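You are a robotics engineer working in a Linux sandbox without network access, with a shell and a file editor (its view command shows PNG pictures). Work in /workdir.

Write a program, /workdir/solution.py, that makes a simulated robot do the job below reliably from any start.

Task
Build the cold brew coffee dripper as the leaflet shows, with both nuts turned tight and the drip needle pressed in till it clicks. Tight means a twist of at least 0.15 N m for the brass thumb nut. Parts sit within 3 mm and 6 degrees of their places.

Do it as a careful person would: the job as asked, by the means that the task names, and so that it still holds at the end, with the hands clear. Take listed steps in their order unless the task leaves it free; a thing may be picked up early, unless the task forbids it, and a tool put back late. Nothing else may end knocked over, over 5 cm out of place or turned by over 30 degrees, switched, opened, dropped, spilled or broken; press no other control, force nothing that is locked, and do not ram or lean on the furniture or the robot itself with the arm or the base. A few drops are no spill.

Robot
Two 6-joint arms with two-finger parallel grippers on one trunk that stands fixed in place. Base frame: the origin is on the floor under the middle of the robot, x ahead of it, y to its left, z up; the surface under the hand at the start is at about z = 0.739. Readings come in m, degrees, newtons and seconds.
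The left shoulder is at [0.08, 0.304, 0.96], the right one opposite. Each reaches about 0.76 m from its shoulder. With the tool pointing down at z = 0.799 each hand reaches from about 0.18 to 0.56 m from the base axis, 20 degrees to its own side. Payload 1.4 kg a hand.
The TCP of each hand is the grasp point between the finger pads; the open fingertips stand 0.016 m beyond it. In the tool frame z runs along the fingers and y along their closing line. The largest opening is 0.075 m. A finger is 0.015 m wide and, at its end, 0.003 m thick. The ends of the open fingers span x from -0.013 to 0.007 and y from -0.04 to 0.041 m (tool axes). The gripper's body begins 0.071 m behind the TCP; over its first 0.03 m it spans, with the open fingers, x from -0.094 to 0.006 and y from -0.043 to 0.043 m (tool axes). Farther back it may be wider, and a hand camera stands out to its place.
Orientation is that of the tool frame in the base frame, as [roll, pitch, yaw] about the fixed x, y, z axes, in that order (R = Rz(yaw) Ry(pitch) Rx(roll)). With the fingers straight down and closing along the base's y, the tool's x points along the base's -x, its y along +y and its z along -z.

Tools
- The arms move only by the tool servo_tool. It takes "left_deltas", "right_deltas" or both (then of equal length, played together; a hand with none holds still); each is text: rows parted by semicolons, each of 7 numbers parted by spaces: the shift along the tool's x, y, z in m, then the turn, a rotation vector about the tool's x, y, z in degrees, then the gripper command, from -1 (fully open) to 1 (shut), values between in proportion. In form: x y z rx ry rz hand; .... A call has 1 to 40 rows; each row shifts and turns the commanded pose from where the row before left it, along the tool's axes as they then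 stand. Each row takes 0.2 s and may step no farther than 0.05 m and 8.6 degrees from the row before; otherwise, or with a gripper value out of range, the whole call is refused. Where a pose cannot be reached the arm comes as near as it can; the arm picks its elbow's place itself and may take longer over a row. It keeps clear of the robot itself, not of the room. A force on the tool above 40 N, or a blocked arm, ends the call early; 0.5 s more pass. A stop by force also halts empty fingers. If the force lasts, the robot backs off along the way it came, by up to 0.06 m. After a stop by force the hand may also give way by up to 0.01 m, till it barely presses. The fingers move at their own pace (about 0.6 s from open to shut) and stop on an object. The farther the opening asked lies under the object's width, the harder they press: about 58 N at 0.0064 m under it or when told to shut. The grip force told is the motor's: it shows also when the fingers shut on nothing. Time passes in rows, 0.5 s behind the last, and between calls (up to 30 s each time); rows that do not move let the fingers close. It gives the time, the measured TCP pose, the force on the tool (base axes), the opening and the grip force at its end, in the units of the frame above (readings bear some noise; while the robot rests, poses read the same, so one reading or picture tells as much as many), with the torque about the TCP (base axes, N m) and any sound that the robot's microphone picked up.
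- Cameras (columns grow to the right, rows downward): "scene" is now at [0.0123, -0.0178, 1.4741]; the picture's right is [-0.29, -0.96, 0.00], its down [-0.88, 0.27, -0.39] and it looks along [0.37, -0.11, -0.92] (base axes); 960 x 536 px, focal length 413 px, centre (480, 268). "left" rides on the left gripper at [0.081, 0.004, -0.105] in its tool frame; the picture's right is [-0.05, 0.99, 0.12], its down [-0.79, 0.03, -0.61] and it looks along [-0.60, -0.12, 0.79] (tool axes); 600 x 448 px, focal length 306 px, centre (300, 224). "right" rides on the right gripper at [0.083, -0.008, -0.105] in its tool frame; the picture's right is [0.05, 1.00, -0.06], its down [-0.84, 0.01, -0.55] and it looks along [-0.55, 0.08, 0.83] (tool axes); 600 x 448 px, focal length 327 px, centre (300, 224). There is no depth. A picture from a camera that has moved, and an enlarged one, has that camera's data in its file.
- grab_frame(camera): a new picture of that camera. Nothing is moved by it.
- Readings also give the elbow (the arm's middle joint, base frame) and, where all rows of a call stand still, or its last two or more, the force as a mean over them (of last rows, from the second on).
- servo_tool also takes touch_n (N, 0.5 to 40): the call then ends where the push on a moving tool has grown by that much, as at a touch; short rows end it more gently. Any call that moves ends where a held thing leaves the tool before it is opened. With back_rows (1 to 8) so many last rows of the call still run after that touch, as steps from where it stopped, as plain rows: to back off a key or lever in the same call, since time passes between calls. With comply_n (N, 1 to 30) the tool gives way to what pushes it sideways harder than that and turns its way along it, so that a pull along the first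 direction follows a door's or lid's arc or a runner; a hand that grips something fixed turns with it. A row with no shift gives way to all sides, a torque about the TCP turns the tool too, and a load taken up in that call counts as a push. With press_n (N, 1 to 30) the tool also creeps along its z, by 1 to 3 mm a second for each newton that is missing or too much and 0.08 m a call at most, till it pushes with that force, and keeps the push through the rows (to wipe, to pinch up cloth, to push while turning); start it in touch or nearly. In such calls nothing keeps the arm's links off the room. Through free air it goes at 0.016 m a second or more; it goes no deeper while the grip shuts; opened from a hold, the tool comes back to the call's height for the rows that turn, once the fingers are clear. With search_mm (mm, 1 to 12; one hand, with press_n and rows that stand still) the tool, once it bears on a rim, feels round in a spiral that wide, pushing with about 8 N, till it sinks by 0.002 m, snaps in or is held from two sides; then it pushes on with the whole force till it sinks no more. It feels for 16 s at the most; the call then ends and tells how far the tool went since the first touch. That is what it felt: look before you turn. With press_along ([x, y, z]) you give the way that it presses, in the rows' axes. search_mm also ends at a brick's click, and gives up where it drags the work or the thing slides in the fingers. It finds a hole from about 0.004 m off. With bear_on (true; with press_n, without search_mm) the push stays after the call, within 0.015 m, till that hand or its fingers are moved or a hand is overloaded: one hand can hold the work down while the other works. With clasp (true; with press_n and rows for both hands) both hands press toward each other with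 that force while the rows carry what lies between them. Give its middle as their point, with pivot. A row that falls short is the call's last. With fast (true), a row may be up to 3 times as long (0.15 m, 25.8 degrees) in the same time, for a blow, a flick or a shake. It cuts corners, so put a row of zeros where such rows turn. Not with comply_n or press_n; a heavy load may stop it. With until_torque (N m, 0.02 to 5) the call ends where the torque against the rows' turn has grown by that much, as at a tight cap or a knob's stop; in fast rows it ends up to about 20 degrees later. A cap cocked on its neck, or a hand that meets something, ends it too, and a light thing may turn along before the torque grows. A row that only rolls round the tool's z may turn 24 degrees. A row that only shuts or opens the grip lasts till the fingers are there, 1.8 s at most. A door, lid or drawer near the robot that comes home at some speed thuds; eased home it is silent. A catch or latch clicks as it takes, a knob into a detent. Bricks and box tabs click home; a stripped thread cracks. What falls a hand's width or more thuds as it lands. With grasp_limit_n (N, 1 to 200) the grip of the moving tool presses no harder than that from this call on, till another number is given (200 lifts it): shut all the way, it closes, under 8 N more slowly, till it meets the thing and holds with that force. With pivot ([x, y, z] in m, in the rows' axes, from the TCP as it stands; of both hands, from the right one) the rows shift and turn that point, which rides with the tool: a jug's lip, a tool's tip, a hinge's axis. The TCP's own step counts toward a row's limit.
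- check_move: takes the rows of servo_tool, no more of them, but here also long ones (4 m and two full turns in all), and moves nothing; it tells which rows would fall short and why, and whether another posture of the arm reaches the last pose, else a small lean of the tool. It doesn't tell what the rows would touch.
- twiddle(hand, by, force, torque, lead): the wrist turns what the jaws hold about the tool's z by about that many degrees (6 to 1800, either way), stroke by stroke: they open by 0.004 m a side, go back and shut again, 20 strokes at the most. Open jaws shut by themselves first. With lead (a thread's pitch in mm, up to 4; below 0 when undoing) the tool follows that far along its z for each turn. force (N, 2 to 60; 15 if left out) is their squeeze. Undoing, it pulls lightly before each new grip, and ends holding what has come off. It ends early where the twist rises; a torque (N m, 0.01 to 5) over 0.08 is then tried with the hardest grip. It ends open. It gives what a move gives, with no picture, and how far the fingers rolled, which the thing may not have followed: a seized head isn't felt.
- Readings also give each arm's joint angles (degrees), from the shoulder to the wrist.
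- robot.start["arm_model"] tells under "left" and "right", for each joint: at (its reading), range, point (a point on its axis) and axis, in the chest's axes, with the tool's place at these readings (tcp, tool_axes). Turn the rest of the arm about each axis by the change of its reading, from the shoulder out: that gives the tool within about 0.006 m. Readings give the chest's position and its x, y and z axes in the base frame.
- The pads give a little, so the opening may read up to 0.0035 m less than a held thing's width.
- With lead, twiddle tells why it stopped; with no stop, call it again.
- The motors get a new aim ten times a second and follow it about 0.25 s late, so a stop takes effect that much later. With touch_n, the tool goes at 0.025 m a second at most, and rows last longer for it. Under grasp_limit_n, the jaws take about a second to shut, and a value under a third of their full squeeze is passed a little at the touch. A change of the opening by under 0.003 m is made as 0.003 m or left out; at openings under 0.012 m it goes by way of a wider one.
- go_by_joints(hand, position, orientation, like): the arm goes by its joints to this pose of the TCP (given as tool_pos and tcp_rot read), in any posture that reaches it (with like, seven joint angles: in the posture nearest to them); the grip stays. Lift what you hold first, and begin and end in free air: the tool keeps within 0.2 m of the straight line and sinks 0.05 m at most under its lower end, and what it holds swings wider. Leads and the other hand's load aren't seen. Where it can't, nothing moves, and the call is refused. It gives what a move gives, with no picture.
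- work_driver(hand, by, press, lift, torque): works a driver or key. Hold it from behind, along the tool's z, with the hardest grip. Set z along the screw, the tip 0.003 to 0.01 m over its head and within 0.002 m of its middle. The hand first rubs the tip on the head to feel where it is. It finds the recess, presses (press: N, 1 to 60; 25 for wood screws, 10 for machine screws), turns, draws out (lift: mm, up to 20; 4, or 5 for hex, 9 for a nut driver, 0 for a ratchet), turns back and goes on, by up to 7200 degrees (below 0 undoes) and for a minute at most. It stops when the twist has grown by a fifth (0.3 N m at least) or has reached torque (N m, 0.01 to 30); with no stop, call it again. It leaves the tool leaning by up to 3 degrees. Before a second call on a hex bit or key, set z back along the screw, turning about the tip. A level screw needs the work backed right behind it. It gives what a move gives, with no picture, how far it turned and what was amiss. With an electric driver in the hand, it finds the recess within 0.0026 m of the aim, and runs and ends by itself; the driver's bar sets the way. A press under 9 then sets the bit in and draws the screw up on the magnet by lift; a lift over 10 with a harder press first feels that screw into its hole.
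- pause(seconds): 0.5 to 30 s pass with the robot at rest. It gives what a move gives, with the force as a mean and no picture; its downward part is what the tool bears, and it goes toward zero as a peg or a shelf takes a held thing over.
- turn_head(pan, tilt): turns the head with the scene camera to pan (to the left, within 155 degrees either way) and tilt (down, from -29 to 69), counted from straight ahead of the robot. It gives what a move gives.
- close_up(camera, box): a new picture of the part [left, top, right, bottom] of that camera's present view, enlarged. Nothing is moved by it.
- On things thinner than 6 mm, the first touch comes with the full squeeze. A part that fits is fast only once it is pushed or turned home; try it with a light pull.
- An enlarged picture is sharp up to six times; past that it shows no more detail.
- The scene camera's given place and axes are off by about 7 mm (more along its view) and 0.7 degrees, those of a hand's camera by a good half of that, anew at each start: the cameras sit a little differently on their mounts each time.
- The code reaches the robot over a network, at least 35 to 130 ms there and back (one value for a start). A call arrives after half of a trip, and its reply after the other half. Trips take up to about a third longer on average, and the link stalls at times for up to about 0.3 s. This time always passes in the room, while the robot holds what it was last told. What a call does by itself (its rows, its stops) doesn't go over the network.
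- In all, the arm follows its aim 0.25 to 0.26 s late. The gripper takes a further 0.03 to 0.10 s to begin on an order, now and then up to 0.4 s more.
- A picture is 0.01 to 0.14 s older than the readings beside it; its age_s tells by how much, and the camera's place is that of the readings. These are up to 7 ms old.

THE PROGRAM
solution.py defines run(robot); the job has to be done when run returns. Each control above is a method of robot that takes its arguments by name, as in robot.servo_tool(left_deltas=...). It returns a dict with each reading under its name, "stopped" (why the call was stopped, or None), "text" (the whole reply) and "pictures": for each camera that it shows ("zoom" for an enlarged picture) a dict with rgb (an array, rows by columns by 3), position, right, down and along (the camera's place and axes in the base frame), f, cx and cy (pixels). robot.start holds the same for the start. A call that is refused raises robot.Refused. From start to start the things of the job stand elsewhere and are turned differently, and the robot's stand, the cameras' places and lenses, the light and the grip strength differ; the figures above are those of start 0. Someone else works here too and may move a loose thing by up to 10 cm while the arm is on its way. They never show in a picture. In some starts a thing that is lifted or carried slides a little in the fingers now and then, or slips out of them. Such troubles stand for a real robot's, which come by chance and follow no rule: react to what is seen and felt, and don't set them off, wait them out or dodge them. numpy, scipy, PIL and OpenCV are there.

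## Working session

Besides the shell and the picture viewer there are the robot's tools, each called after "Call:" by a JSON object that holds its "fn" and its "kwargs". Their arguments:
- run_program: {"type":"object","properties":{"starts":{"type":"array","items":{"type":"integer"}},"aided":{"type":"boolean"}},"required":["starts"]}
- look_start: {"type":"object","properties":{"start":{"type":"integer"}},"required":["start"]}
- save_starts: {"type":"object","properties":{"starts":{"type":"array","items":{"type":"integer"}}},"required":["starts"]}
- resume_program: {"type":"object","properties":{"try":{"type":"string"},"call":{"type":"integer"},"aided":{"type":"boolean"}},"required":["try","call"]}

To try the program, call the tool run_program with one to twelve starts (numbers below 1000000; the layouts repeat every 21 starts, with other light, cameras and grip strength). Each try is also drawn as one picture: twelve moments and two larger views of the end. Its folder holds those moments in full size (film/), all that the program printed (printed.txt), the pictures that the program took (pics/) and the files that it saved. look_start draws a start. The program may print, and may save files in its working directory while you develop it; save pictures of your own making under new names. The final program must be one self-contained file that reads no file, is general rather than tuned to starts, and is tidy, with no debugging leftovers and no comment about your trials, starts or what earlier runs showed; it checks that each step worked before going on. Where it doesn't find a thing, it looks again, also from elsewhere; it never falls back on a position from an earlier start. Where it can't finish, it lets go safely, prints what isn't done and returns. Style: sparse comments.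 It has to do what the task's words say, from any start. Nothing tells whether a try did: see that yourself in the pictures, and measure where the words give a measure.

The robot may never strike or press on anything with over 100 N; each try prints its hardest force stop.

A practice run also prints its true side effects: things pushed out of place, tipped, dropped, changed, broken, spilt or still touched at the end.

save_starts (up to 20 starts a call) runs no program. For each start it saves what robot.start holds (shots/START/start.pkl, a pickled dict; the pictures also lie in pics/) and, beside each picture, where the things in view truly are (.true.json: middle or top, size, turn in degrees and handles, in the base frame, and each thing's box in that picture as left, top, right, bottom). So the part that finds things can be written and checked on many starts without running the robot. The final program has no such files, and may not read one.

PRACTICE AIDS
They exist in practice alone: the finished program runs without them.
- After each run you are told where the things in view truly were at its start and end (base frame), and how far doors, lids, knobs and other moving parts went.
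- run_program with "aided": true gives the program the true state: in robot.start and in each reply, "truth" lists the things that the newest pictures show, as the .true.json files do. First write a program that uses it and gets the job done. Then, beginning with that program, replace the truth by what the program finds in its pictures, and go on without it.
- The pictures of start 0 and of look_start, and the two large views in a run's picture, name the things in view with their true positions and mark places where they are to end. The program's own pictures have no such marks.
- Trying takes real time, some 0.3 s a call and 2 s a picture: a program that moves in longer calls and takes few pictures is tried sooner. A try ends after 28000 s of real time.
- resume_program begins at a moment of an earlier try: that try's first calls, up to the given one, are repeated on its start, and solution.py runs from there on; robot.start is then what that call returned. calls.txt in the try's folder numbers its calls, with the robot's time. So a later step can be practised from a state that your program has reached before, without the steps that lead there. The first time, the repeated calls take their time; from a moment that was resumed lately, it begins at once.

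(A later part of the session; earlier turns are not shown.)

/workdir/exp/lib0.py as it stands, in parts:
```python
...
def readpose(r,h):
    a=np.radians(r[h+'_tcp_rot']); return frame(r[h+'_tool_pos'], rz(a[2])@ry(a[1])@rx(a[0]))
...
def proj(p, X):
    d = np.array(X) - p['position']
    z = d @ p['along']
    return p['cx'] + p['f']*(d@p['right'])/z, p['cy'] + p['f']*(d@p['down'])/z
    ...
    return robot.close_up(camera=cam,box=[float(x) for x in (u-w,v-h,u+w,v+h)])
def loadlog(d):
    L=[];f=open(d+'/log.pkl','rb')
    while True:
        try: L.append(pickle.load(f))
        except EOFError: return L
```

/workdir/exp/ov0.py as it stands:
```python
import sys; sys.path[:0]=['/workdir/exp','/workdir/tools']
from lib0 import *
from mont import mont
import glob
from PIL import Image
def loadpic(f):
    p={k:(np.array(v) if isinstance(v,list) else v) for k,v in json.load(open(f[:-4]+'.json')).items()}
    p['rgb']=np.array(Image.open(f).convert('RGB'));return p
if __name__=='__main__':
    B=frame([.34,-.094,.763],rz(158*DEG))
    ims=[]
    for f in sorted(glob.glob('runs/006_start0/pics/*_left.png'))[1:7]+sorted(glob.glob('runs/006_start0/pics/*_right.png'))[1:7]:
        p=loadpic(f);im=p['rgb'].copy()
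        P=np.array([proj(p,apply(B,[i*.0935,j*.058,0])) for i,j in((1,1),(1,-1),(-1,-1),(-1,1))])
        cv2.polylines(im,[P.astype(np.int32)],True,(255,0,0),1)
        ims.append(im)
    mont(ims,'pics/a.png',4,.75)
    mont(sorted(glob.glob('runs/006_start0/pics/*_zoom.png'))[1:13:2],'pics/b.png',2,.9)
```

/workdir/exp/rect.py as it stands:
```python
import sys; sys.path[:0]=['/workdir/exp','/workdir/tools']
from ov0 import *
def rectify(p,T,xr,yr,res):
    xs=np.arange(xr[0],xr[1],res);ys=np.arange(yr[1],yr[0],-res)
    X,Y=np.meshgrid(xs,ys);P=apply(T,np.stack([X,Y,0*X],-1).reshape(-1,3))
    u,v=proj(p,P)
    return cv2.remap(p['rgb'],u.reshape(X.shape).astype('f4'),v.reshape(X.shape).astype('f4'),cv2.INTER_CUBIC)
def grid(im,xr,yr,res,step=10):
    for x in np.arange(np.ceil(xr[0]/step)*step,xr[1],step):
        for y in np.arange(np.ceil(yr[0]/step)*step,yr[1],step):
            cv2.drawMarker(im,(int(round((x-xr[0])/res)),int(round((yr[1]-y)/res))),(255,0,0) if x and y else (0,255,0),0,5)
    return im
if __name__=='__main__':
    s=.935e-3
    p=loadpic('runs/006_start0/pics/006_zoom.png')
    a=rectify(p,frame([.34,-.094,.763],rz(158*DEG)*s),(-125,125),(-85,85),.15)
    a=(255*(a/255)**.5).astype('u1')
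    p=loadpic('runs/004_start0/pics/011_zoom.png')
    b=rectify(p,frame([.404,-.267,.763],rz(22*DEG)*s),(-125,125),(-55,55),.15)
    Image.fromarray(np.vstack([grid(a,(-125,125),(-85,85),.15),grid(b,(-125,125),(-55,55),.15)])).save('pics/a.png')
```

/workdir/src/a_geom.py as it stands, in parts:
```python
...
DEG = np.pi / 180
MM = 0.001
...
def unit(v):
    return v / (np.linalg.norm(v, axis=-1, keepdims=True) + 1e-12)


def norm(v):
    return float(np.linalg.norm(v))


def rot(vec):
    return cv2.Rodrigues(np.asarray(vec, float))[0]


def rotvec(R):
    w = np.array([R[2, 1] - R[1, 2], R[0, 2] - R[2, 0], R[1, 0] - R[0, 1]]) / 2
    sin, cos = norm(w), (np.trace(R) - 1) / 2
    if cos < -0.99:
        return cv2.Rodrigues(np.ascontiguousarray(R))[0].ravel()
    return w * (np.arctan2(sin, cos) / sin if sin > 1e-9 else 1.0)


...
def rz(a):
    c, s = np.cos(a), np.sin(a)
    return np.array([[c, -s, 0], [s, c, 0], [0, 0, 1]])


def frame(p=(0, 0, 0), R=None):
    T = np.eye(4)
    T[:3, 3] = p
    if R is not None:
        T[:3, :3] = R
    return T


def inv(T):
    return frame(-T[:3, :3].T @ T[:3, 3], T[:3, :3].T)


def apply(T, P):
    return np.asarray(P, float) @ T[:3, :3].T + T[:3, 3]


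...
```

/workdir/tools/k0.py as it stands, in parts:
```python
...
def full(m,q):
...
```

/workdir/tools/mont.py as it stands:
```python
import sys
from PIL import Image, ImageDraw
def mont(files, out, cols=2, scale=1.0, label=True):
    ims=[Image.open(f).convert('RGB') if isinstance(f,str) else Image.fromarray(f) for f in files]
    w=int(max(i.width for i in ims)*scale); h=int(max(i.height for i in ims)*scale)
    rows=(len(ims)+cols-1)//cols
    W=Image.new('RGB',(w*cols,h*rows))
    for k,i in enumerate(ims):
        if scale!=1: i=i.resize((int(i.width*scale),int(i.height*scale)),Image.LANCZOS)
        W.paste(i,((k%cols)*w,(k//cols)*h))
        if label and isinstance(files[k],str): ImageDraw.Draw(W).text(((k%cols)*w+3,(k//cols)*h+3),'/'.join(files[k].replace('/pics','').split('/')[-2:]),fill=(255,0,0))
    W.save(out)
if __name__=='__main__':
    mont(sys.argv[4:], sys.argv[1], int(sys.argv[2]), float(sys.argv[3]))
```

View /workdir/pics/a.png

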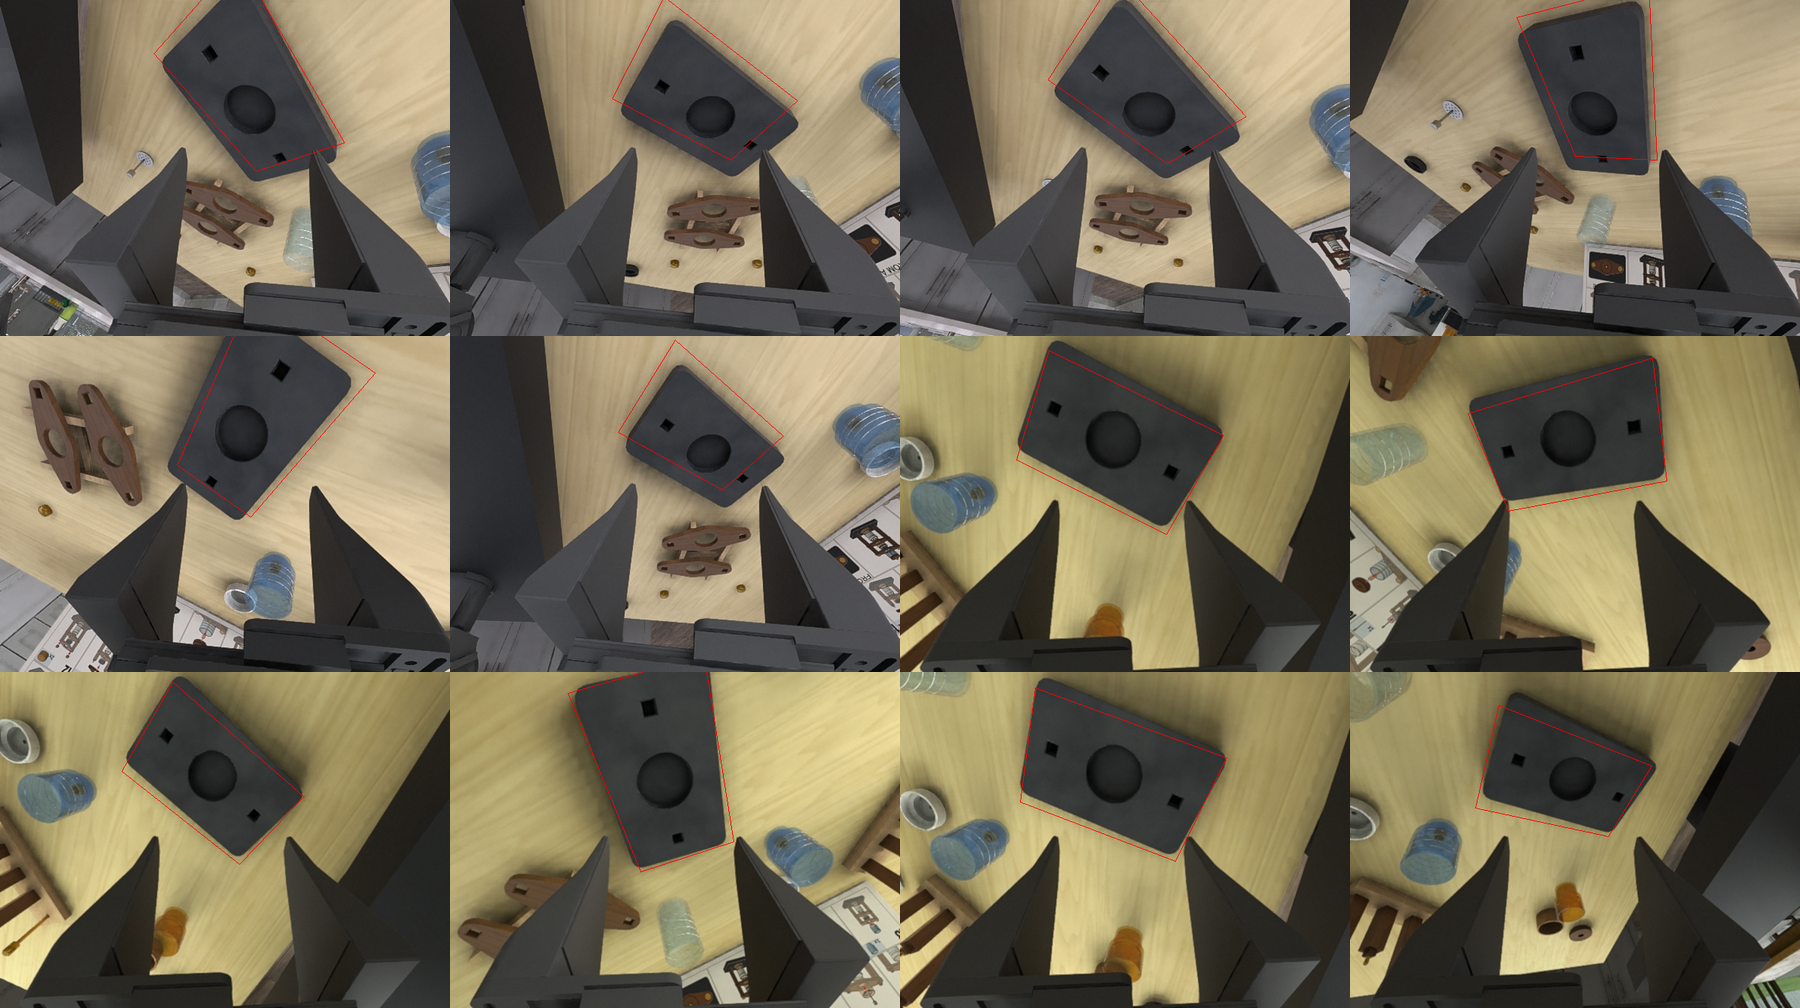

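```bash
cd /workdir; sed -i "s#loadpic('runs/006_start0/pics/006_zoom.png')#loadpic(sorted(glob.glob('runs/006_start0/pics/*_zoom.png'))[0])#; s/\.15/.2/g" exp/rect.py; python3 exp/rect.py && echo ok
```

```text
ok
```

View /workdir/pics/a.png

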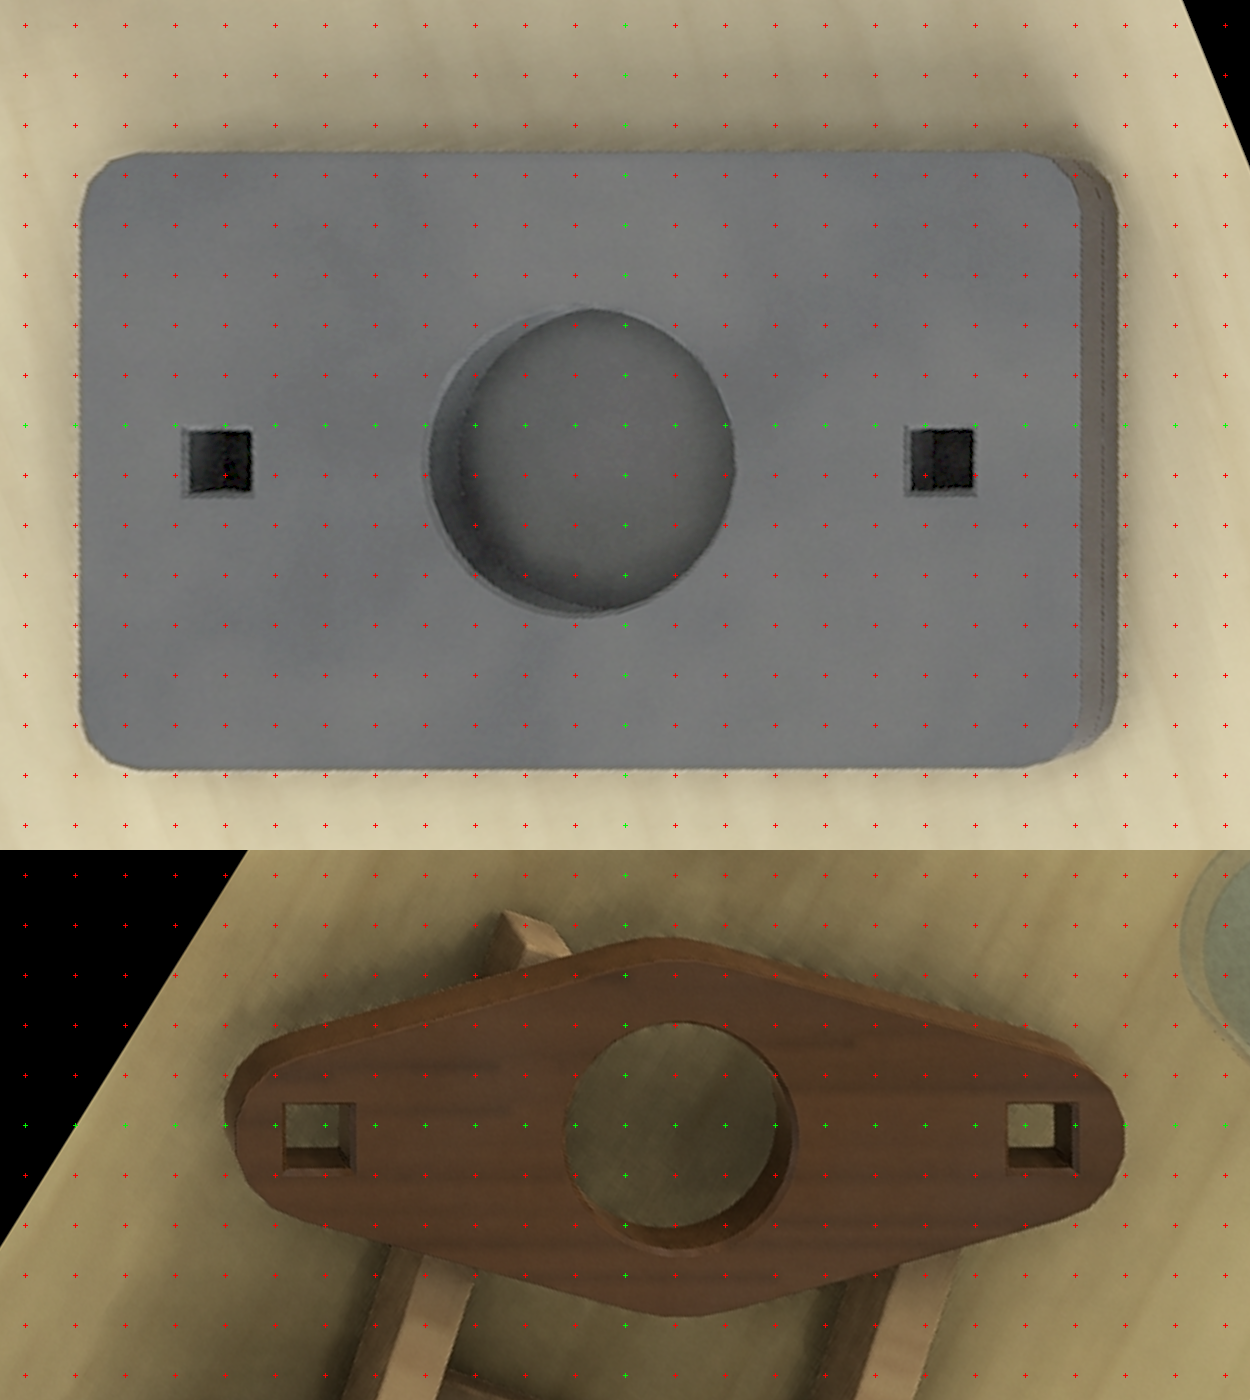

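```bash
cd /workdir; cat > src/c_shapes.py <<'EOF'
from b_kin import *


# ---------------------------------------------------------------- shapes

class Wall:
    """A convex outline, scaled along an upward profile of (size, height) corners in mm."""

    def __init__(self, outline, profile, centre=(0, 0), sharp=False):
        self.round = outline is None
        if self.round:
            a = np.arange(48) * np.pi / 24
            outline = np.c_[np.cos(a), np.sin(a)]
        self.outline = np.asarray(outline, float)
        self.profile = np.array(profile, float) * MM
        self.centre = np.array(centre, float) * MM
        self.sharp = sharp
        self.sides = np.roll(self.outline, -1, 0) - self.outline
        self.normals = unit(self.sides[:, ::-1] * (1, -1))
        self.offsets = np.sum(self.normals * self.outline, 1)

    def sizes_at(self, z):
        for (a, z0), (b, z1) in zip(self.profile, self.profile[1:]):
            if z0 < z < z1:
                return a, b
        return None

    def loop(self, size, z, step):
        ends = np.cumsum(np.linalg.norm(self.sides, axis=1))
        count = 4 * max(6, int(ends[-1] * size / step / 4))
        at = (np.arange(count) + 0.5) * ends[-1] / count
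        k = np.searchsorted(ends, at)
        along = unit(self.sides[k])
        xy = (self.outline[k] + self.sides[k] - along * (ends[k] - at)[:, None]) * size + self.centre
        return np.c_[xy, np.full(count, z), along, np.zeros(count)]

    def uprights(self, eye, step):
        """Upright edges: a sharp outline's corners, or else the two contours seen from the eye."""
        found = []
        to_eye = eye[:2] - self.centre
        for (a, z0), (b, z1) in zip(self.profile, self.profile[1:]):
            if z1 - z0 < 2.5 * MM:
                continue
            if self.sharp:
                spots = self.outline
            elif self.round:
                cos = (a + (b - a) * (eye[2] - z0) / (z1 - z0)) / (norm(to_eye) + 1e-9)
                if abs(cos) > 0.97:
                    continue
                angles = np.arctan2(to_eye[1], to_eye[0]) + np.arccos(cos) * np.array([-1, 1])
                spots = np.c_[np.cos(angles), np.sin(angles)]
            else:
                facing = self.normals @ to_eye > self.offsets * a
                spots = self.outline[facing != np.roll(facing, 1)]
            count = max(2, int((z1 - z0) / step))
            t = (np.arange(count)[:, None] + 0.5) / count
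            for spot in spots:
                low, high = np.r_[spot * a + self.centre, z0], np.r_[spot * b + self.centre, z1]
                found.append(np.c_[low + t * (high - low), np.tile(unit(high - low), (count, 1))])
        return found

    def outside(self, xy, size):
        """Signed distance of points from the outline."""
        if self.round:
            return np.linalg.norm(xy - self.centre, axis=-1) - size
        return np.max((xy - self.centre) @ self.normals.T - self.offsets * size, -1)

    def clip(self, start, way, size, slack):
        """The stretch of each line that runs inside the outline."""
        start = start - self.centre
        if not self.round:
            return clip_planes(start, way, self.normals, self.offsets * size - slack)
        a, b = np.sum(way * way, 1) + 1e-15, np.sum(start * way, 1)
        root = b * b - a * (np.sum(start * start, 1) - (size - slack) ** 2)
        half = np.where(root > 0, np.sqrt(np.abs(root)), -1.0)
        return (-b - half) / a, (-b + half) / a


def clip_planes(start, way, normals, offsets):
    rate = way @ normals.T
    rate[np.abs(rate) < 1e-12] = 1e-12
    t = (offsets - start @ normals.T) / rate
    return np.where(rate < 0, t, -np.inf).max(1), np.where(rate > 0, t, np.inf).min(1)


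class Shape:
    """One outer wall less the walls of its holes; origin in the middle of the foot."""

    def __init__(self, outer, *holes, clear=False, rings=(), step=2 * MM):
        self.outer, self.holes, self.clear, self.step = outer, holes, clear, step
        self.walls = (outer,) + holes
        self.height = outer.profile[:, 1].max()
        self.radius = outer.profile[:, 0].max() * np.linalg.norm(outer.outline, axis=1).max()
        loops = [w.loop(size, z, step) for w in self.walls for size, z in w.profile]
        loops += [outer.loop(r * MM, z * MM, 2 * step) for r, z in rings]
        self.loops = np.vstack(loops)
        levels = np.unique(np.concatenate([w.profile[:, 1] for w in self.walls]))
        self.slabs = []
        for z0, z1 in zip(levels, levels[1:]):
            z = (z0 + z1) / 2
            cut = [(h, max(h.sizes_at(z))) for h in holes if h.sizes_at(z)]
            self.slabs.append((z0, z1, min(outer.sizes_at(z)), cut))

    def edges(self, eye):
        """Rows of point and direction along every edge."""
        return np.vstack([self.loops] + [e for w in self.walls for e in w.uprights(eye, self.step)])

    def hides(self, P, eye, slack=0.05 * MM):
        hidden = np.zeros(len(P), bool)
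        way = eye - P
        way[np.abs(way[:, 2]) < 1e-9, 2] = 1e-9
        for z0, z1, size, cut in self.slabs:
            ta, tb = (z0 + slack - P[:, 2]) / way[:, 2], (z1 - slack - P[:, 2]) / way[:, 2]
            t0, t1 = self.outer.clip(P[:, :2], way[:, :2], size, slack)
            t0 = np.maximum(np.maximum(t0, np.minimum(ta, tb)), 0)
            t1 = np.minimum(np.minimum(t1, np.maximum(ta, tb)), 1)
            k = np.flatnonzero((t1 > t0) & ~hidden)
            solid = np.ones(len(k), bool)
            for hole, width in cut:
                ends = [hole.outside(P[k, :2] + t[k, None] * way[k, :2], width) for t in (t0, t1)]
                solid &= np.maximum(*ends) > slack
            hidden[k[solid]] = True
        return hidden


def turned(*profile, centre=(0, 0)):
    return Wall(None, profile, centre)


def square(*profile, centre=(0, 0)):
    return Wall([(1, -1), (1, 1), (-1, 1), (-1, -1)], profile, centre, sharp=True)


def plate(discs, height, facets):
    a = np.arange(facets) * 2 * np.pi / facets
    points = np.vstack([np.c_[x + r * np.cos(a), y + r * np.sin(a)] for x, y, r in discs])
    return Wall(cv2.convexHull(points.astype(np.float32))[:, 0], [(1, 0), (1, height)])


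SPAN = 72
SHAPES = {
    'base': Shape(plate([(x, y, 14) for x in (-86, 86) for y in (-48, 48)], 26, 16),
                  turned((30.5, 17), (30.5, 25), (31.5, 26)),
                  *[square((6.3, 12), (6.3, 25), (7.3, 26), centre=(x, 0)) for x in (-SPAN, SPAN)], step=3 * MM),
    'shelf': Shape(plate([(0, 0, 36), (SPAN, 0, 17), (-SPAN, 0, 17)], 10, 24),
                   turned((22.5, 0), (22.5, 9), (23.5, 10)),
                   *[square((6.4, 0), (6.4, 9), (7.4, 10), centre=(x, 0)) for x in (-SPAN, SPAN)], step=3 * MM),
}
EOF
cat > src/d_fit.py <<'EOF'
from c_shapes import *


# ---------------------------------------------------------------- fitting shapes to pictures

OPPONENT = np.array([[0.3, 0.5, 0.2], [0.9, -0.9, 0.0], [0.35, 0.35, -0.7]], np.float32)


def sample(image, uv):
    uv = uv.astype(np.float32)
    return cv2.remap(image, uv[..., 0], uv[..., 1], cv2.INTER_LINEAR, borderMode=cv2.BORDER_REPLICATE)


def edge_strength(slope, light):
    contrast = (slope / (0.8 + 0.012 * light)) ** 2
    return contrast / (1 + contrast)


class Picture:
    def __init__(self, data):
        self.rgb = np.asarray(data['rgb'], np.uint8)
        self.f = float(data['f'])
        self.centre = np.array([data['cx'], data['cy']]) - 0.5
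        self.size = np.array(self.rgb.shape[1::-1])
        U, _, V = np.linalg.svd(np.c_[data['right'], data['down'], data['along']])
        self.told = frame(data['position'], U @ V)
        self._tones = self._pyramid = None

    def project(self, P):
        return self.centre + self.f * P[..., :2] / np.maximum(P[..., 2:], 1e-4)

    def ray(self, uv):
        xy = (np.asarray(uv, float) - self.centre) / self.f
        return np.concatenate([xy, np.ones(xy.shape[:-1] + (1,))], -1)

    def shows(self, P, border=3):
        uv = self.project(P)
        return (P[..., 2] > 0.01) & np.all((uv > border) & (uv < self.size - 1 - border), -1)

    @property
    def tones(self):
        if self._tones is None:
            self._tones = cv2.GaussianBlur(self.rgb.astype(np.float32) @ OPPONENT.T, (0, 0), 0.6)
        return self._tones

    @property
    def pyramid(self):
        """Edge strength in eight directions, max-pooled to five resolutions."""
        if self._pyramid is None:
            gx = cv2.Sobel(self.tones, -1, 1, 0, scale=0.125)
            gy = cv2.Sobel(self.tones, -1, 0, 1, scale=0.125)
            add = np.ones(3, np.float32)
            a = cv2.GaussianBlur((gx * gx - gy * gy) @ add, (0, 0), 1.0)
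            b = cv2.GaussianBlur((2 * gx * gy) @ add, (0, 0), 1.0)
            power, angle = cv2.cartToPolar(a, b)
            crest = power / (cv2.dilate(power, np.ones((3, 3))) + 1e-6)
            strength = edge_strength(0.7 * np.sqrt(power), cv2.blur(self.tones[..., 0], (7, 7))) * crest
            layers = []
            for k in range(8):
                off = np.abs(np.abs(angle - np.float32(k * np.pi / 4)) - np.float32(np.pi))
                layers.append(strength * np.clip((off - 2.1) / 0.5, 0, 1))
            self._pyramid = []
            for _ in range(5):
                self._pyramid.append(np.array([cv2.GaussianBlur(m, (3, 3), 0.7) for m in layers]))
                layers = [cv2.dilate(m, np.ones((3, 3)))[::2, ::2] for m in layers]
        return self._pyramid

    def crossings(self, uv, normal, reach):
        """Offsets and strengths of the edges that cross each normal."""
        steps = np.arange(-reach - 2, reach + 3)
        line = uv[:, None] + steps[:, None] * normal[:, None]
        along = normal[:, None, ::-1] * (1, -1)
        tones = sum(sample(self.tones, line + k * along) for k in (-3, -1.5, 0, 1.5, 3)) / 5
        slope = np.linalg.norm(tones[:, 2:] - tones[:, :-2], axis=2) / 2
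        left, mid, right = slope[:, :-2], slope[:, 1:-1], slope[:, 2:]
        peak = (mid > left) & (mid >= right)
        fine = np.where(peak, 0.5 * (right - left) / (np.abs(2 * mid - left - right) + 1e-6), 0)
        return steps[2:-2] + fine, edge_strength(mid, tones[:, 2:-2, 0]) * peak


class Trace:
    """The visible edge points of one shape in one picture."""

    def __init__(self, picture, view, index, shapes, places):
        self.picture, self.view, self.index = picture, view, index
        A = places[index]
        edges = shapes[index].edges(np.linalg.inv(A)[:3, 3])
        edges = edges[picture.shows(apply(A, edges[:, :3]))]
        for k, (shape, B) in enumerate(zip(shapes, places)):
            if len(edges) and not shape.clear:
                back = np.linalg.inv(B)
                edges = edges[~shape.hides(apply(back @ A, edges[:, :3]), back[:3, 3])]
        self.edges = edges
        self.points = np.c_[edges[:, :3], np.ones(len(edges))]

    def place(self, A, slopes):
        P = self.points @ A[:3].T
        self.depth = np.maximum(P[:, 2], 0.01)
        self.uv = self.picture.project(P)
        along = unit(self.picture.project(P + 1e-4 * self.edges[:, 3:] @ A[:3, :3].T) - self.uv)
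        self.normal = along[:, ::-1] * (1, -1)
        dP = np.einsum('kij,nj->nik', slopes[:, :3], self.points)
        z = self.depth[:, None, None]
        self.motion = self.picture.f * (dP[:, :2] - P[:, :2, None] * dP[:, 2:] / z) / z
        self.across = np.einsum('ni,nik->nk', self.normal, self.motion)


class Fit:
    """Finds the parameters, each of unit variance about zero, that lay shapes' edges on those of pictures.

    views holds for each picture (picture, shapes, indices of the shapes to fit; the rest only hide).
    model(x) gives for each picture the transforms of its shapes into the camera's frame.
    """

    def __init__(self, views, model, count):
        self.views, self.model, self.x = views, model, np.zeros(count)
        self.information = np.eye(count)
        self.retrace()

    def retrace(self):
        places = self.model(self.x)
        steps = [self.model(self.x + 0.01 * e) for e in np.eye(len(self.x))]
        self.slopes = [(np.array([s[v] for s in steps]) - np.array(p)) * 100 for v, p in enumerate(places)]
        traces = [Trace(picture, v, k, shapes, places[v])
                  for v, (picture, shapes, wanted) in enumerate(self.views) for k in wanted]
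        self.traces = [t for t in traces if len(t.edges) > 3]
        self.place(places)

    def place(self, places=None):
        places = places or self.model(self.x)
        for t in self.traces:
            t.place(places[t.view][t.index], self.slopes[t.view][:, t.index])

    def search(self, rng, swarm=700):
        """Coarse-to-fine random search within the prior."""
        if not self.traces:
            return self
        thin = max(1, sum(len(t.uv) for t in self.traces) // 500)
        picks = [slice(None, None, min(thin, 1 + len(t.uv) // 60)) for t in self.traces]
        across = np.vstack([t.across[k] for t, k in zip(self.traces, picks)])
        gain, axes = np.linalg.eigh(across.T @ across / len(across))
        top = int(np.clip(np.ceil(np.log2(np.sqrt(gain.sum()) / 3 + 1e-3)), 0, 4))
        X = 1.3 * rng.standard_normal((2 * swarm, len(self.x)))
        X[0] = self.x
        X = self.x + (X - self.x) @ (axes * (gain > 0.05)) @ axes.T
        for level in np.repeat(np.arange(top, -1, -1), 2):
            score = -0.004 * len(across) * np.sum(X ** 2, 1)
            moves = (X - self.x).astype(np.float32).T / 2 ** level
            for t, k in zip(self.traces, picks):
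                maps = t.picture.pyramid[level]
                uv = t.motion[k].astype(np.float32) @ moves + (t.uv[k, :, None] / 2 ** level + 0.5).astype(np.float32)
                way = np.round(np.arctan2(t.normal[k, 1], t.normal[k, 0]) * 8 / np.pi).astype(int) % 8
                u = np.clip(uv[:, 0].astype(np.int32), 0, maps.shape[2] - 1)
                v = np.clip(uv[:, 1].astype(np.int32), 0, maps.shape[1] - 1)
                score += maps[way[:, None], v, u].sum(0)
            best = X[np.argsort(-score)[:swarm // 14]]
            spread = 0.7 * (gain > 0.05) / np.sqrt(1 + np.maximum(gain, 0) / 4.0 ** level)
            X = np.repeat(best, 13, 0)
            X = np.vstack([best, X + (rng.standard_normal(X.shape) * spread) @ axes.T])
        self.x = best[0]
        self.retrace()
        return self

    def refine(self, widths=(2.5, 1.8, 1.2, 0.9, 0.8)):
        """Gauss-Newton steps toward softly assigned edges, with a shrinking tolerance in pixels."""
        for width in widths:
            found = [t.picture.crossings(t.uv, t.normal, int(3 * width + 2)) for t in self.traces]
            step = np.zeros(len(self.x))
            for _ in range(4):
                H, g = np.eye(len(self.x)), -self.x
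                for t, (offset, strength) in zip(self.traces, found):
                    miss = offset - (t.across @ step)[:, None]
                    near = strength * np.exp(-0.5 * (miss / width) ** 2)
                    total = near.sum(1) + 1e-9
                    aim = (near * offset).sum(1) / total
                    weight = total / (total + 0.25) / (1.0 + (0.4 * MM * t.picture.f / t.depth) ** 2)
                    H = H + t.across.T @ (weight[:, None] * t.across)
                    g = g + t.across.T @ (weight * aim)
                    t.support = (strength * np.exp(-0.5 * (miss / 1.2) ** 2)).max(1)
                step = np.linalg.solve(H, g)
            self.x, self.information = self.x + step, H
            self.place()
        return self

    def support(self, index, view=None):
        """How much of a shape's visible outline lies on edges, and how many points that is of."""
        parts = [t.support for t in self.traces if t.index == index and view in (None, t.view)]
        if not parts:
            return 0.0, 0
        points = np.concatenate(parts)
        return float(points.mean()), len(points)
EOF
cat > exp/cal0.py <<'EOF'
import sys; sys.path[:0]=['/workdir/exp','/workdir/tools']
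from ov0 import *
from d_fit import *
def draw(fit,v=0,k=1,gamma=1):
    pic=fit.views[v][0]
    im=cv2.resize((255*(pic.rgb/255)**gamma).astype('u1'),None,fx=k,fy=k,interpolation=cv2.INTER_CUBIC)
    for t in fit.traces:
        if t.view!=v: continue
        su=getattr(t,'support',np.zeros(len(t.uv)))
        for (u,w),s in zip((t.uv+.5)*k-.5,su):
            cv2.circle(im,(int(round(u)),int(round(w))),0 if k<1.5 else 1,(0,255,0) if s>.4 else (255,0,0),-1)
    return im
def tw(x): return frame(x[:3],rot(x[3:6]))
def Sc(s): return np.diag([s,s,s,1.])
if __name__=='__main__':
  L=pickle.load(open('tools/layouts.pkl','rb'))
  rng=np.random.default_rng(0);out=[];ims=[]
  for st in (0,2):
    d=f'runs/006_start{st}';log=loadlog(d)
    b=[t for t in L[st] if 'base' in t['name']][0];s=b['size'][0]/.2
    B=frame([*b['centre'][:2],b['foot_top_z'][0]],rz(b['yaw']*DEG))@Sc(s)
    last=prev=None
    for n,name,kw,r in log:
        if 'left_tool_pos' in r: last=r
        if name=='grab_frame' and kw['camera']!='scene':
            h=kw['camera'];pic=Picture(loadpic(f'{d}/pics/{n:03d}_{h}.png'))
            sig=np.r_[[.005]*3,[2.5*DEG]*3]
            t0=time.time()
            fit=Fit([(pic,[SHAPES['base']],[0])],lambda x:[[inv(pic.told@tw(x*sig))@B]],6).search(rng).refine((4,3,2.5,1.8,1.2,.9,.8))
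            C=pic.told@tw(fit.x*sig);T=readpose(last,h)
            Tt=C@inv(pic.told)@T
            print(st,n,h,'%.2f %d'%fit.support(0),(Tt[:3,3]-T[:3,3])*1000,rotvec(Tt[:3,:3]@T[:3,:3].T)/DEG,'%.2f'%(time.time()-t0)) if len(out)%4==0 else 0
            out.append((st,n,h,T,pic.told,C,fit.information/np.outer(sig,sig),fit.support(0)[0],last))
            if len(out)%15==1: ims.append(draw(fit,0,1.5,.7))
  pickle.dump(out,open('exp/cal0.pkl','wb'));mont(ims[:4],'pics/a.png',2)
EOF
python3 exp/cal0.py
```

```text
Traceback (most recent call last):
  File "/workdir/exp/cal0.py", line 26, in <module>
    h=kw['camera'];pic=Picture(loadpic(f'{d}/pics/{n:03d}_{h}.png'))
                               ~~~~~~~^^^^^^^^^^^^^^^^^^^^^^^^^^^^^
  File "/workdir/exp/ov0.py", line 7, in loadpic
    p={k:(np.array(v) if isinstance(v,list) else v) for k,v in json.load(open(f[:-4]+'.json')).items()}
                                                                         ~~~~^^^^^^^^^^^^^^^^
FileNotFoundError: [Errno 2] No such file or directory: 'runs/006_start0/pics/009_left.json'
```

View /workdir/pics/a.png

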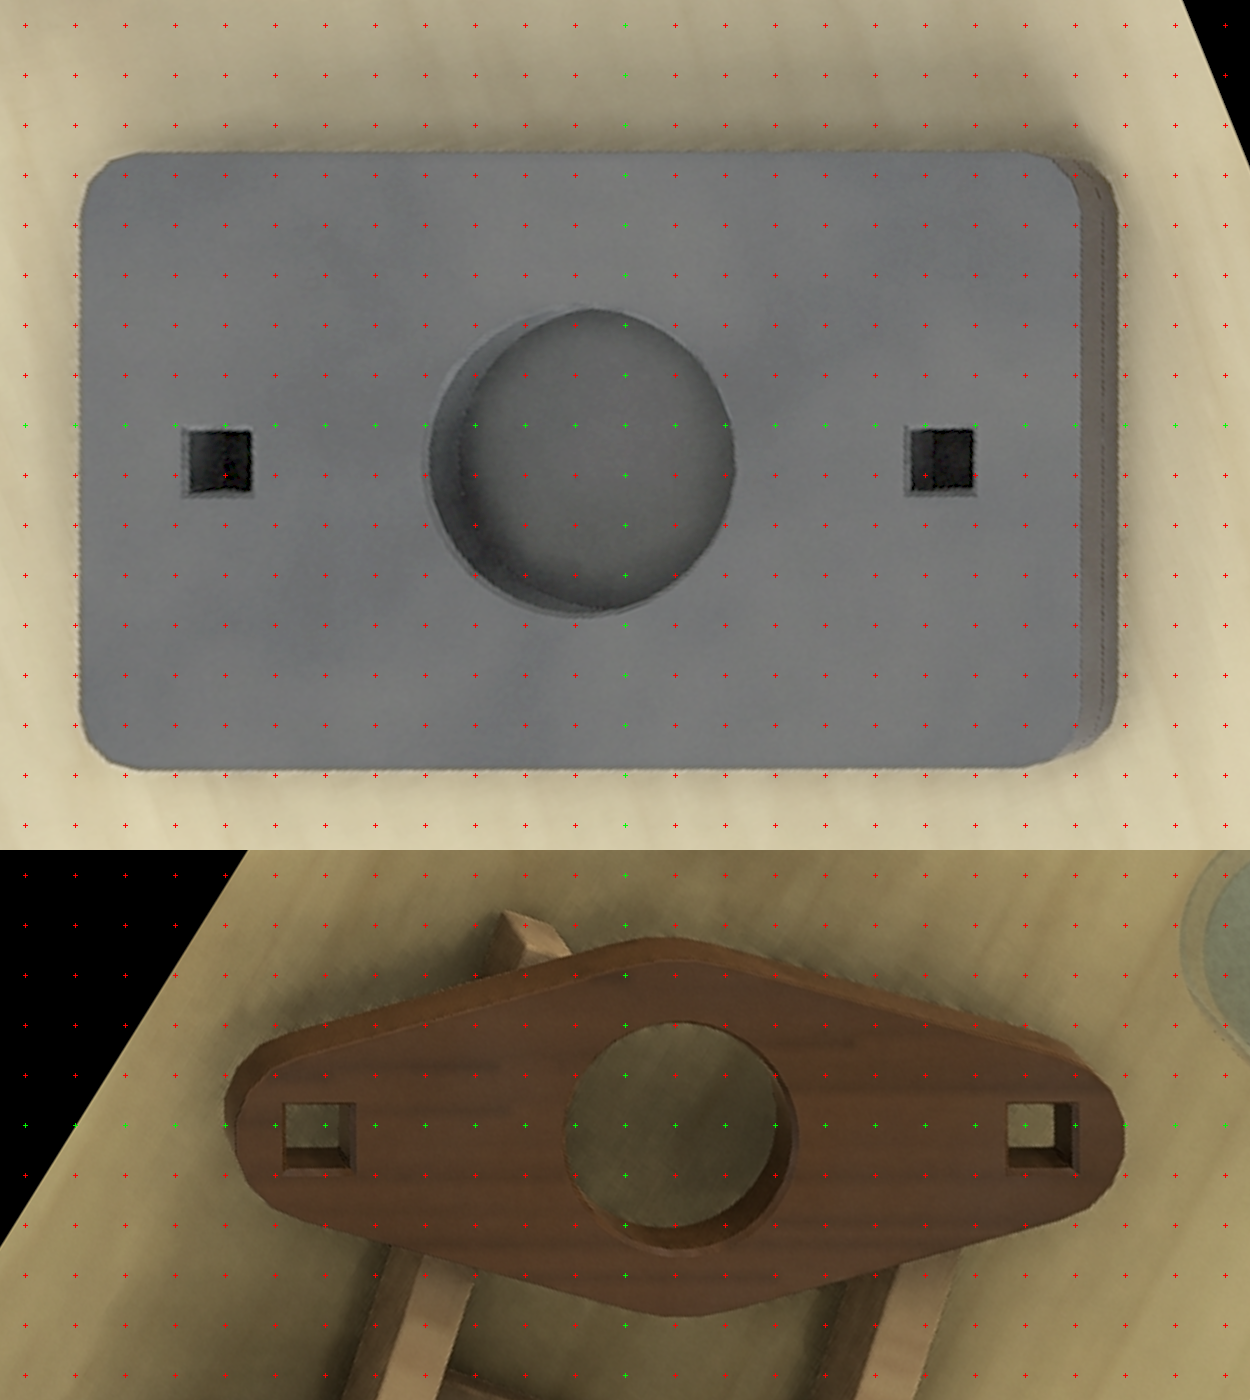

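```bash
cd /workdir; ls runs/006_start0/pics/*.png | xargs -n1 basename | tr '\n' ' '; head -14 runs/006_start0/calls.txt; df -h /workdir | tail -1; du -sh runs shots
```

```text
000_left.png 000_right.png 000_scene.png 006_scene.png 007_zoom.png 011_left.png 014_left.png 018_left.png 019_zoom.png 022_left.png 026_left.png 030_left.png 031_zoom.png 034_left.png 038_left.png 042_left.png 043_zoom.png 047_left.png 051_left.png 055_left.png 056_zoom.png 060_left.png 063_left.png 067_left.png 068_zoom.png 072_left.png 075_left.png 079_left.png 080_zoom.png 084_left.png 088_left.png 091_left.png 092_zoom.png 097_left.png 104_right.png 107_right.png 111_right.png 112_zoom.png 115_right.png 119_right.png 122_right.png 123_zoom.png 127_right.png 130_right.png 134_right.png 135_zoom.png 138_right.png 142_right.png 145_right.png 146_zoom.png 149_right.png 153_right.png 156_right.png 157_zoom.png 160_right.png 164_right.png 167_right.png 168_zoom.png 172_right.png 175_right.png 178_right.png 179_zoom.png 183_right.png 1 2.8 s servo_tool
2 5.6 s servo_tool
3 6.9 s turn_head
4 8.6 s pause
5 8.7 s grab_frame
6 8.8 s close_up
7 16.2 s servo_tool
8 17.2 s servo_tool
9 17.4 s grab_frame
10 19.2 s servo_tool
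11 20.2 s servo_tool
12 20.3 s grab_frame
13 21.7 s servo_tool
14 22.7 s servo_tool
/dev/vda        252G  1.7G   80G   3% /
91M	runs
180M	shots
```

```bash
cd /workdir; python3 - <<'EOF'
s=open('exp/lib0.py').read()
s=s[:s.index('def loadlog')]+'''def loadlog(d):
    import glob,os
    L=[];f=open(d+'/log.pkl','rb')
    while True:
        try: L.append(pickle.load(f))
        except Exception: break
    fs=sorted(glob.glob(d+'/pics/*.png'),key=lambda f:int(os.path.basename(f).split('_')[0]))
    rs=[r for n,name,kw,r in L if name in('grab_frame','close_up')]
    for r,f in zip(rs[::-1],fs[::-1]): r['file']=f
    return L
'''
open('exp/lib0.py','w').write(s)
EOF
sed -i "s#loadpic(f'{d}/pics/{n:03d}_{h}.png')#loadpic(r['file'])#" exp/cal0.py; rm pics/a.png; python3 exp/cal0.py
```

```text
0 9 left 0.83 538 [ 1.65  9.24 -5.93] [0.68 4.09 1.  ] 0.10
0 22 left 0.82 461 [ 1.99  8.56 -4.48] [0.81 3.92 0.83] 0.06
0 35 left 0.84 592 [-0.49  6.3  -6.68] [2.09 3.7  0.47] 0.08
0 49 left 0.82 542 [ 1.24  8.18 -8.22] [1.56 4.09 1.03] 0.07
0 62 left 0.82 477 [ 3.62 11.12 -8.53] [1.87 3.83 1.18] 0.06
0 75 left 0.84 485 [ 2.18  6.94 -2.77] [1.   3.42 1.33] 0.06
0 90 right 0.80 567 [ 0.45  6.26 -1.18] [0.19 0.07 2.48] 0.07
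0 104 right 0.82 482 [-2.48  0.4   1.27] [ 1.23 -1.71  2.62] 0.06
0 117 right 0.79 548 [ 3.8   0.7  -1.56] [ 1.81 -1.64  2.31] 0.06
0 130 right 0.83 563 [ 0.41  1.17 -1.  ] [ 1.9  -0.95  2.82] 0.07
0 144 right 0.83 517 [ 0.43  5.01 -2.51] [1.91 0.11 2.37] 0.07
2 9 left 0.85 510 [-6.15 -0.7   0.34] [ 0.67  0.3  -3.24] 0.06
2 22 left 0.78 408 [-0.72 -0.06  0.5 ] [ 0.14  0.09 -3.24] 0.05
2 35 left 0.84 496 [-3.37  2.31  1.6 ] [ 0.12 -1.51 -3.44] 0.06
2 49 left 0.84 423 [-0.79 -5.06 -0.65] [ 0.06  0.69 -3.46] 0.06
2 62 left 0.82 444 [-2.16 -0.6  -0.23] [ 0.39  0.4  -2.91] 0.06
2 75 left 0.80 409 [ 0.06 -1.23  0.51] [-1.23 -0.32 -2.92] 0.05
2 90 right 0.77 443 [  4.16 -16.37   0.44] [-4.04  2.9   3.64] 0.05
2 104 right 0.83 516 [  1.63 -13.67  -1.68] [-3.68  2.51  3.69] 0.07
2 117 right 0.81 553 [  7.25 -16.3   -2.09] [-3.63  2.96  3.34] 0.07
2 130 right 0.82 503 [ 4.   -6.55  0.06] [-1.74  1.67  3.15] 0.07
2 144 right 0.79 475 [  8.89 -16.74  -1.44] [-5.49  1.34  3.31] 0.05
```

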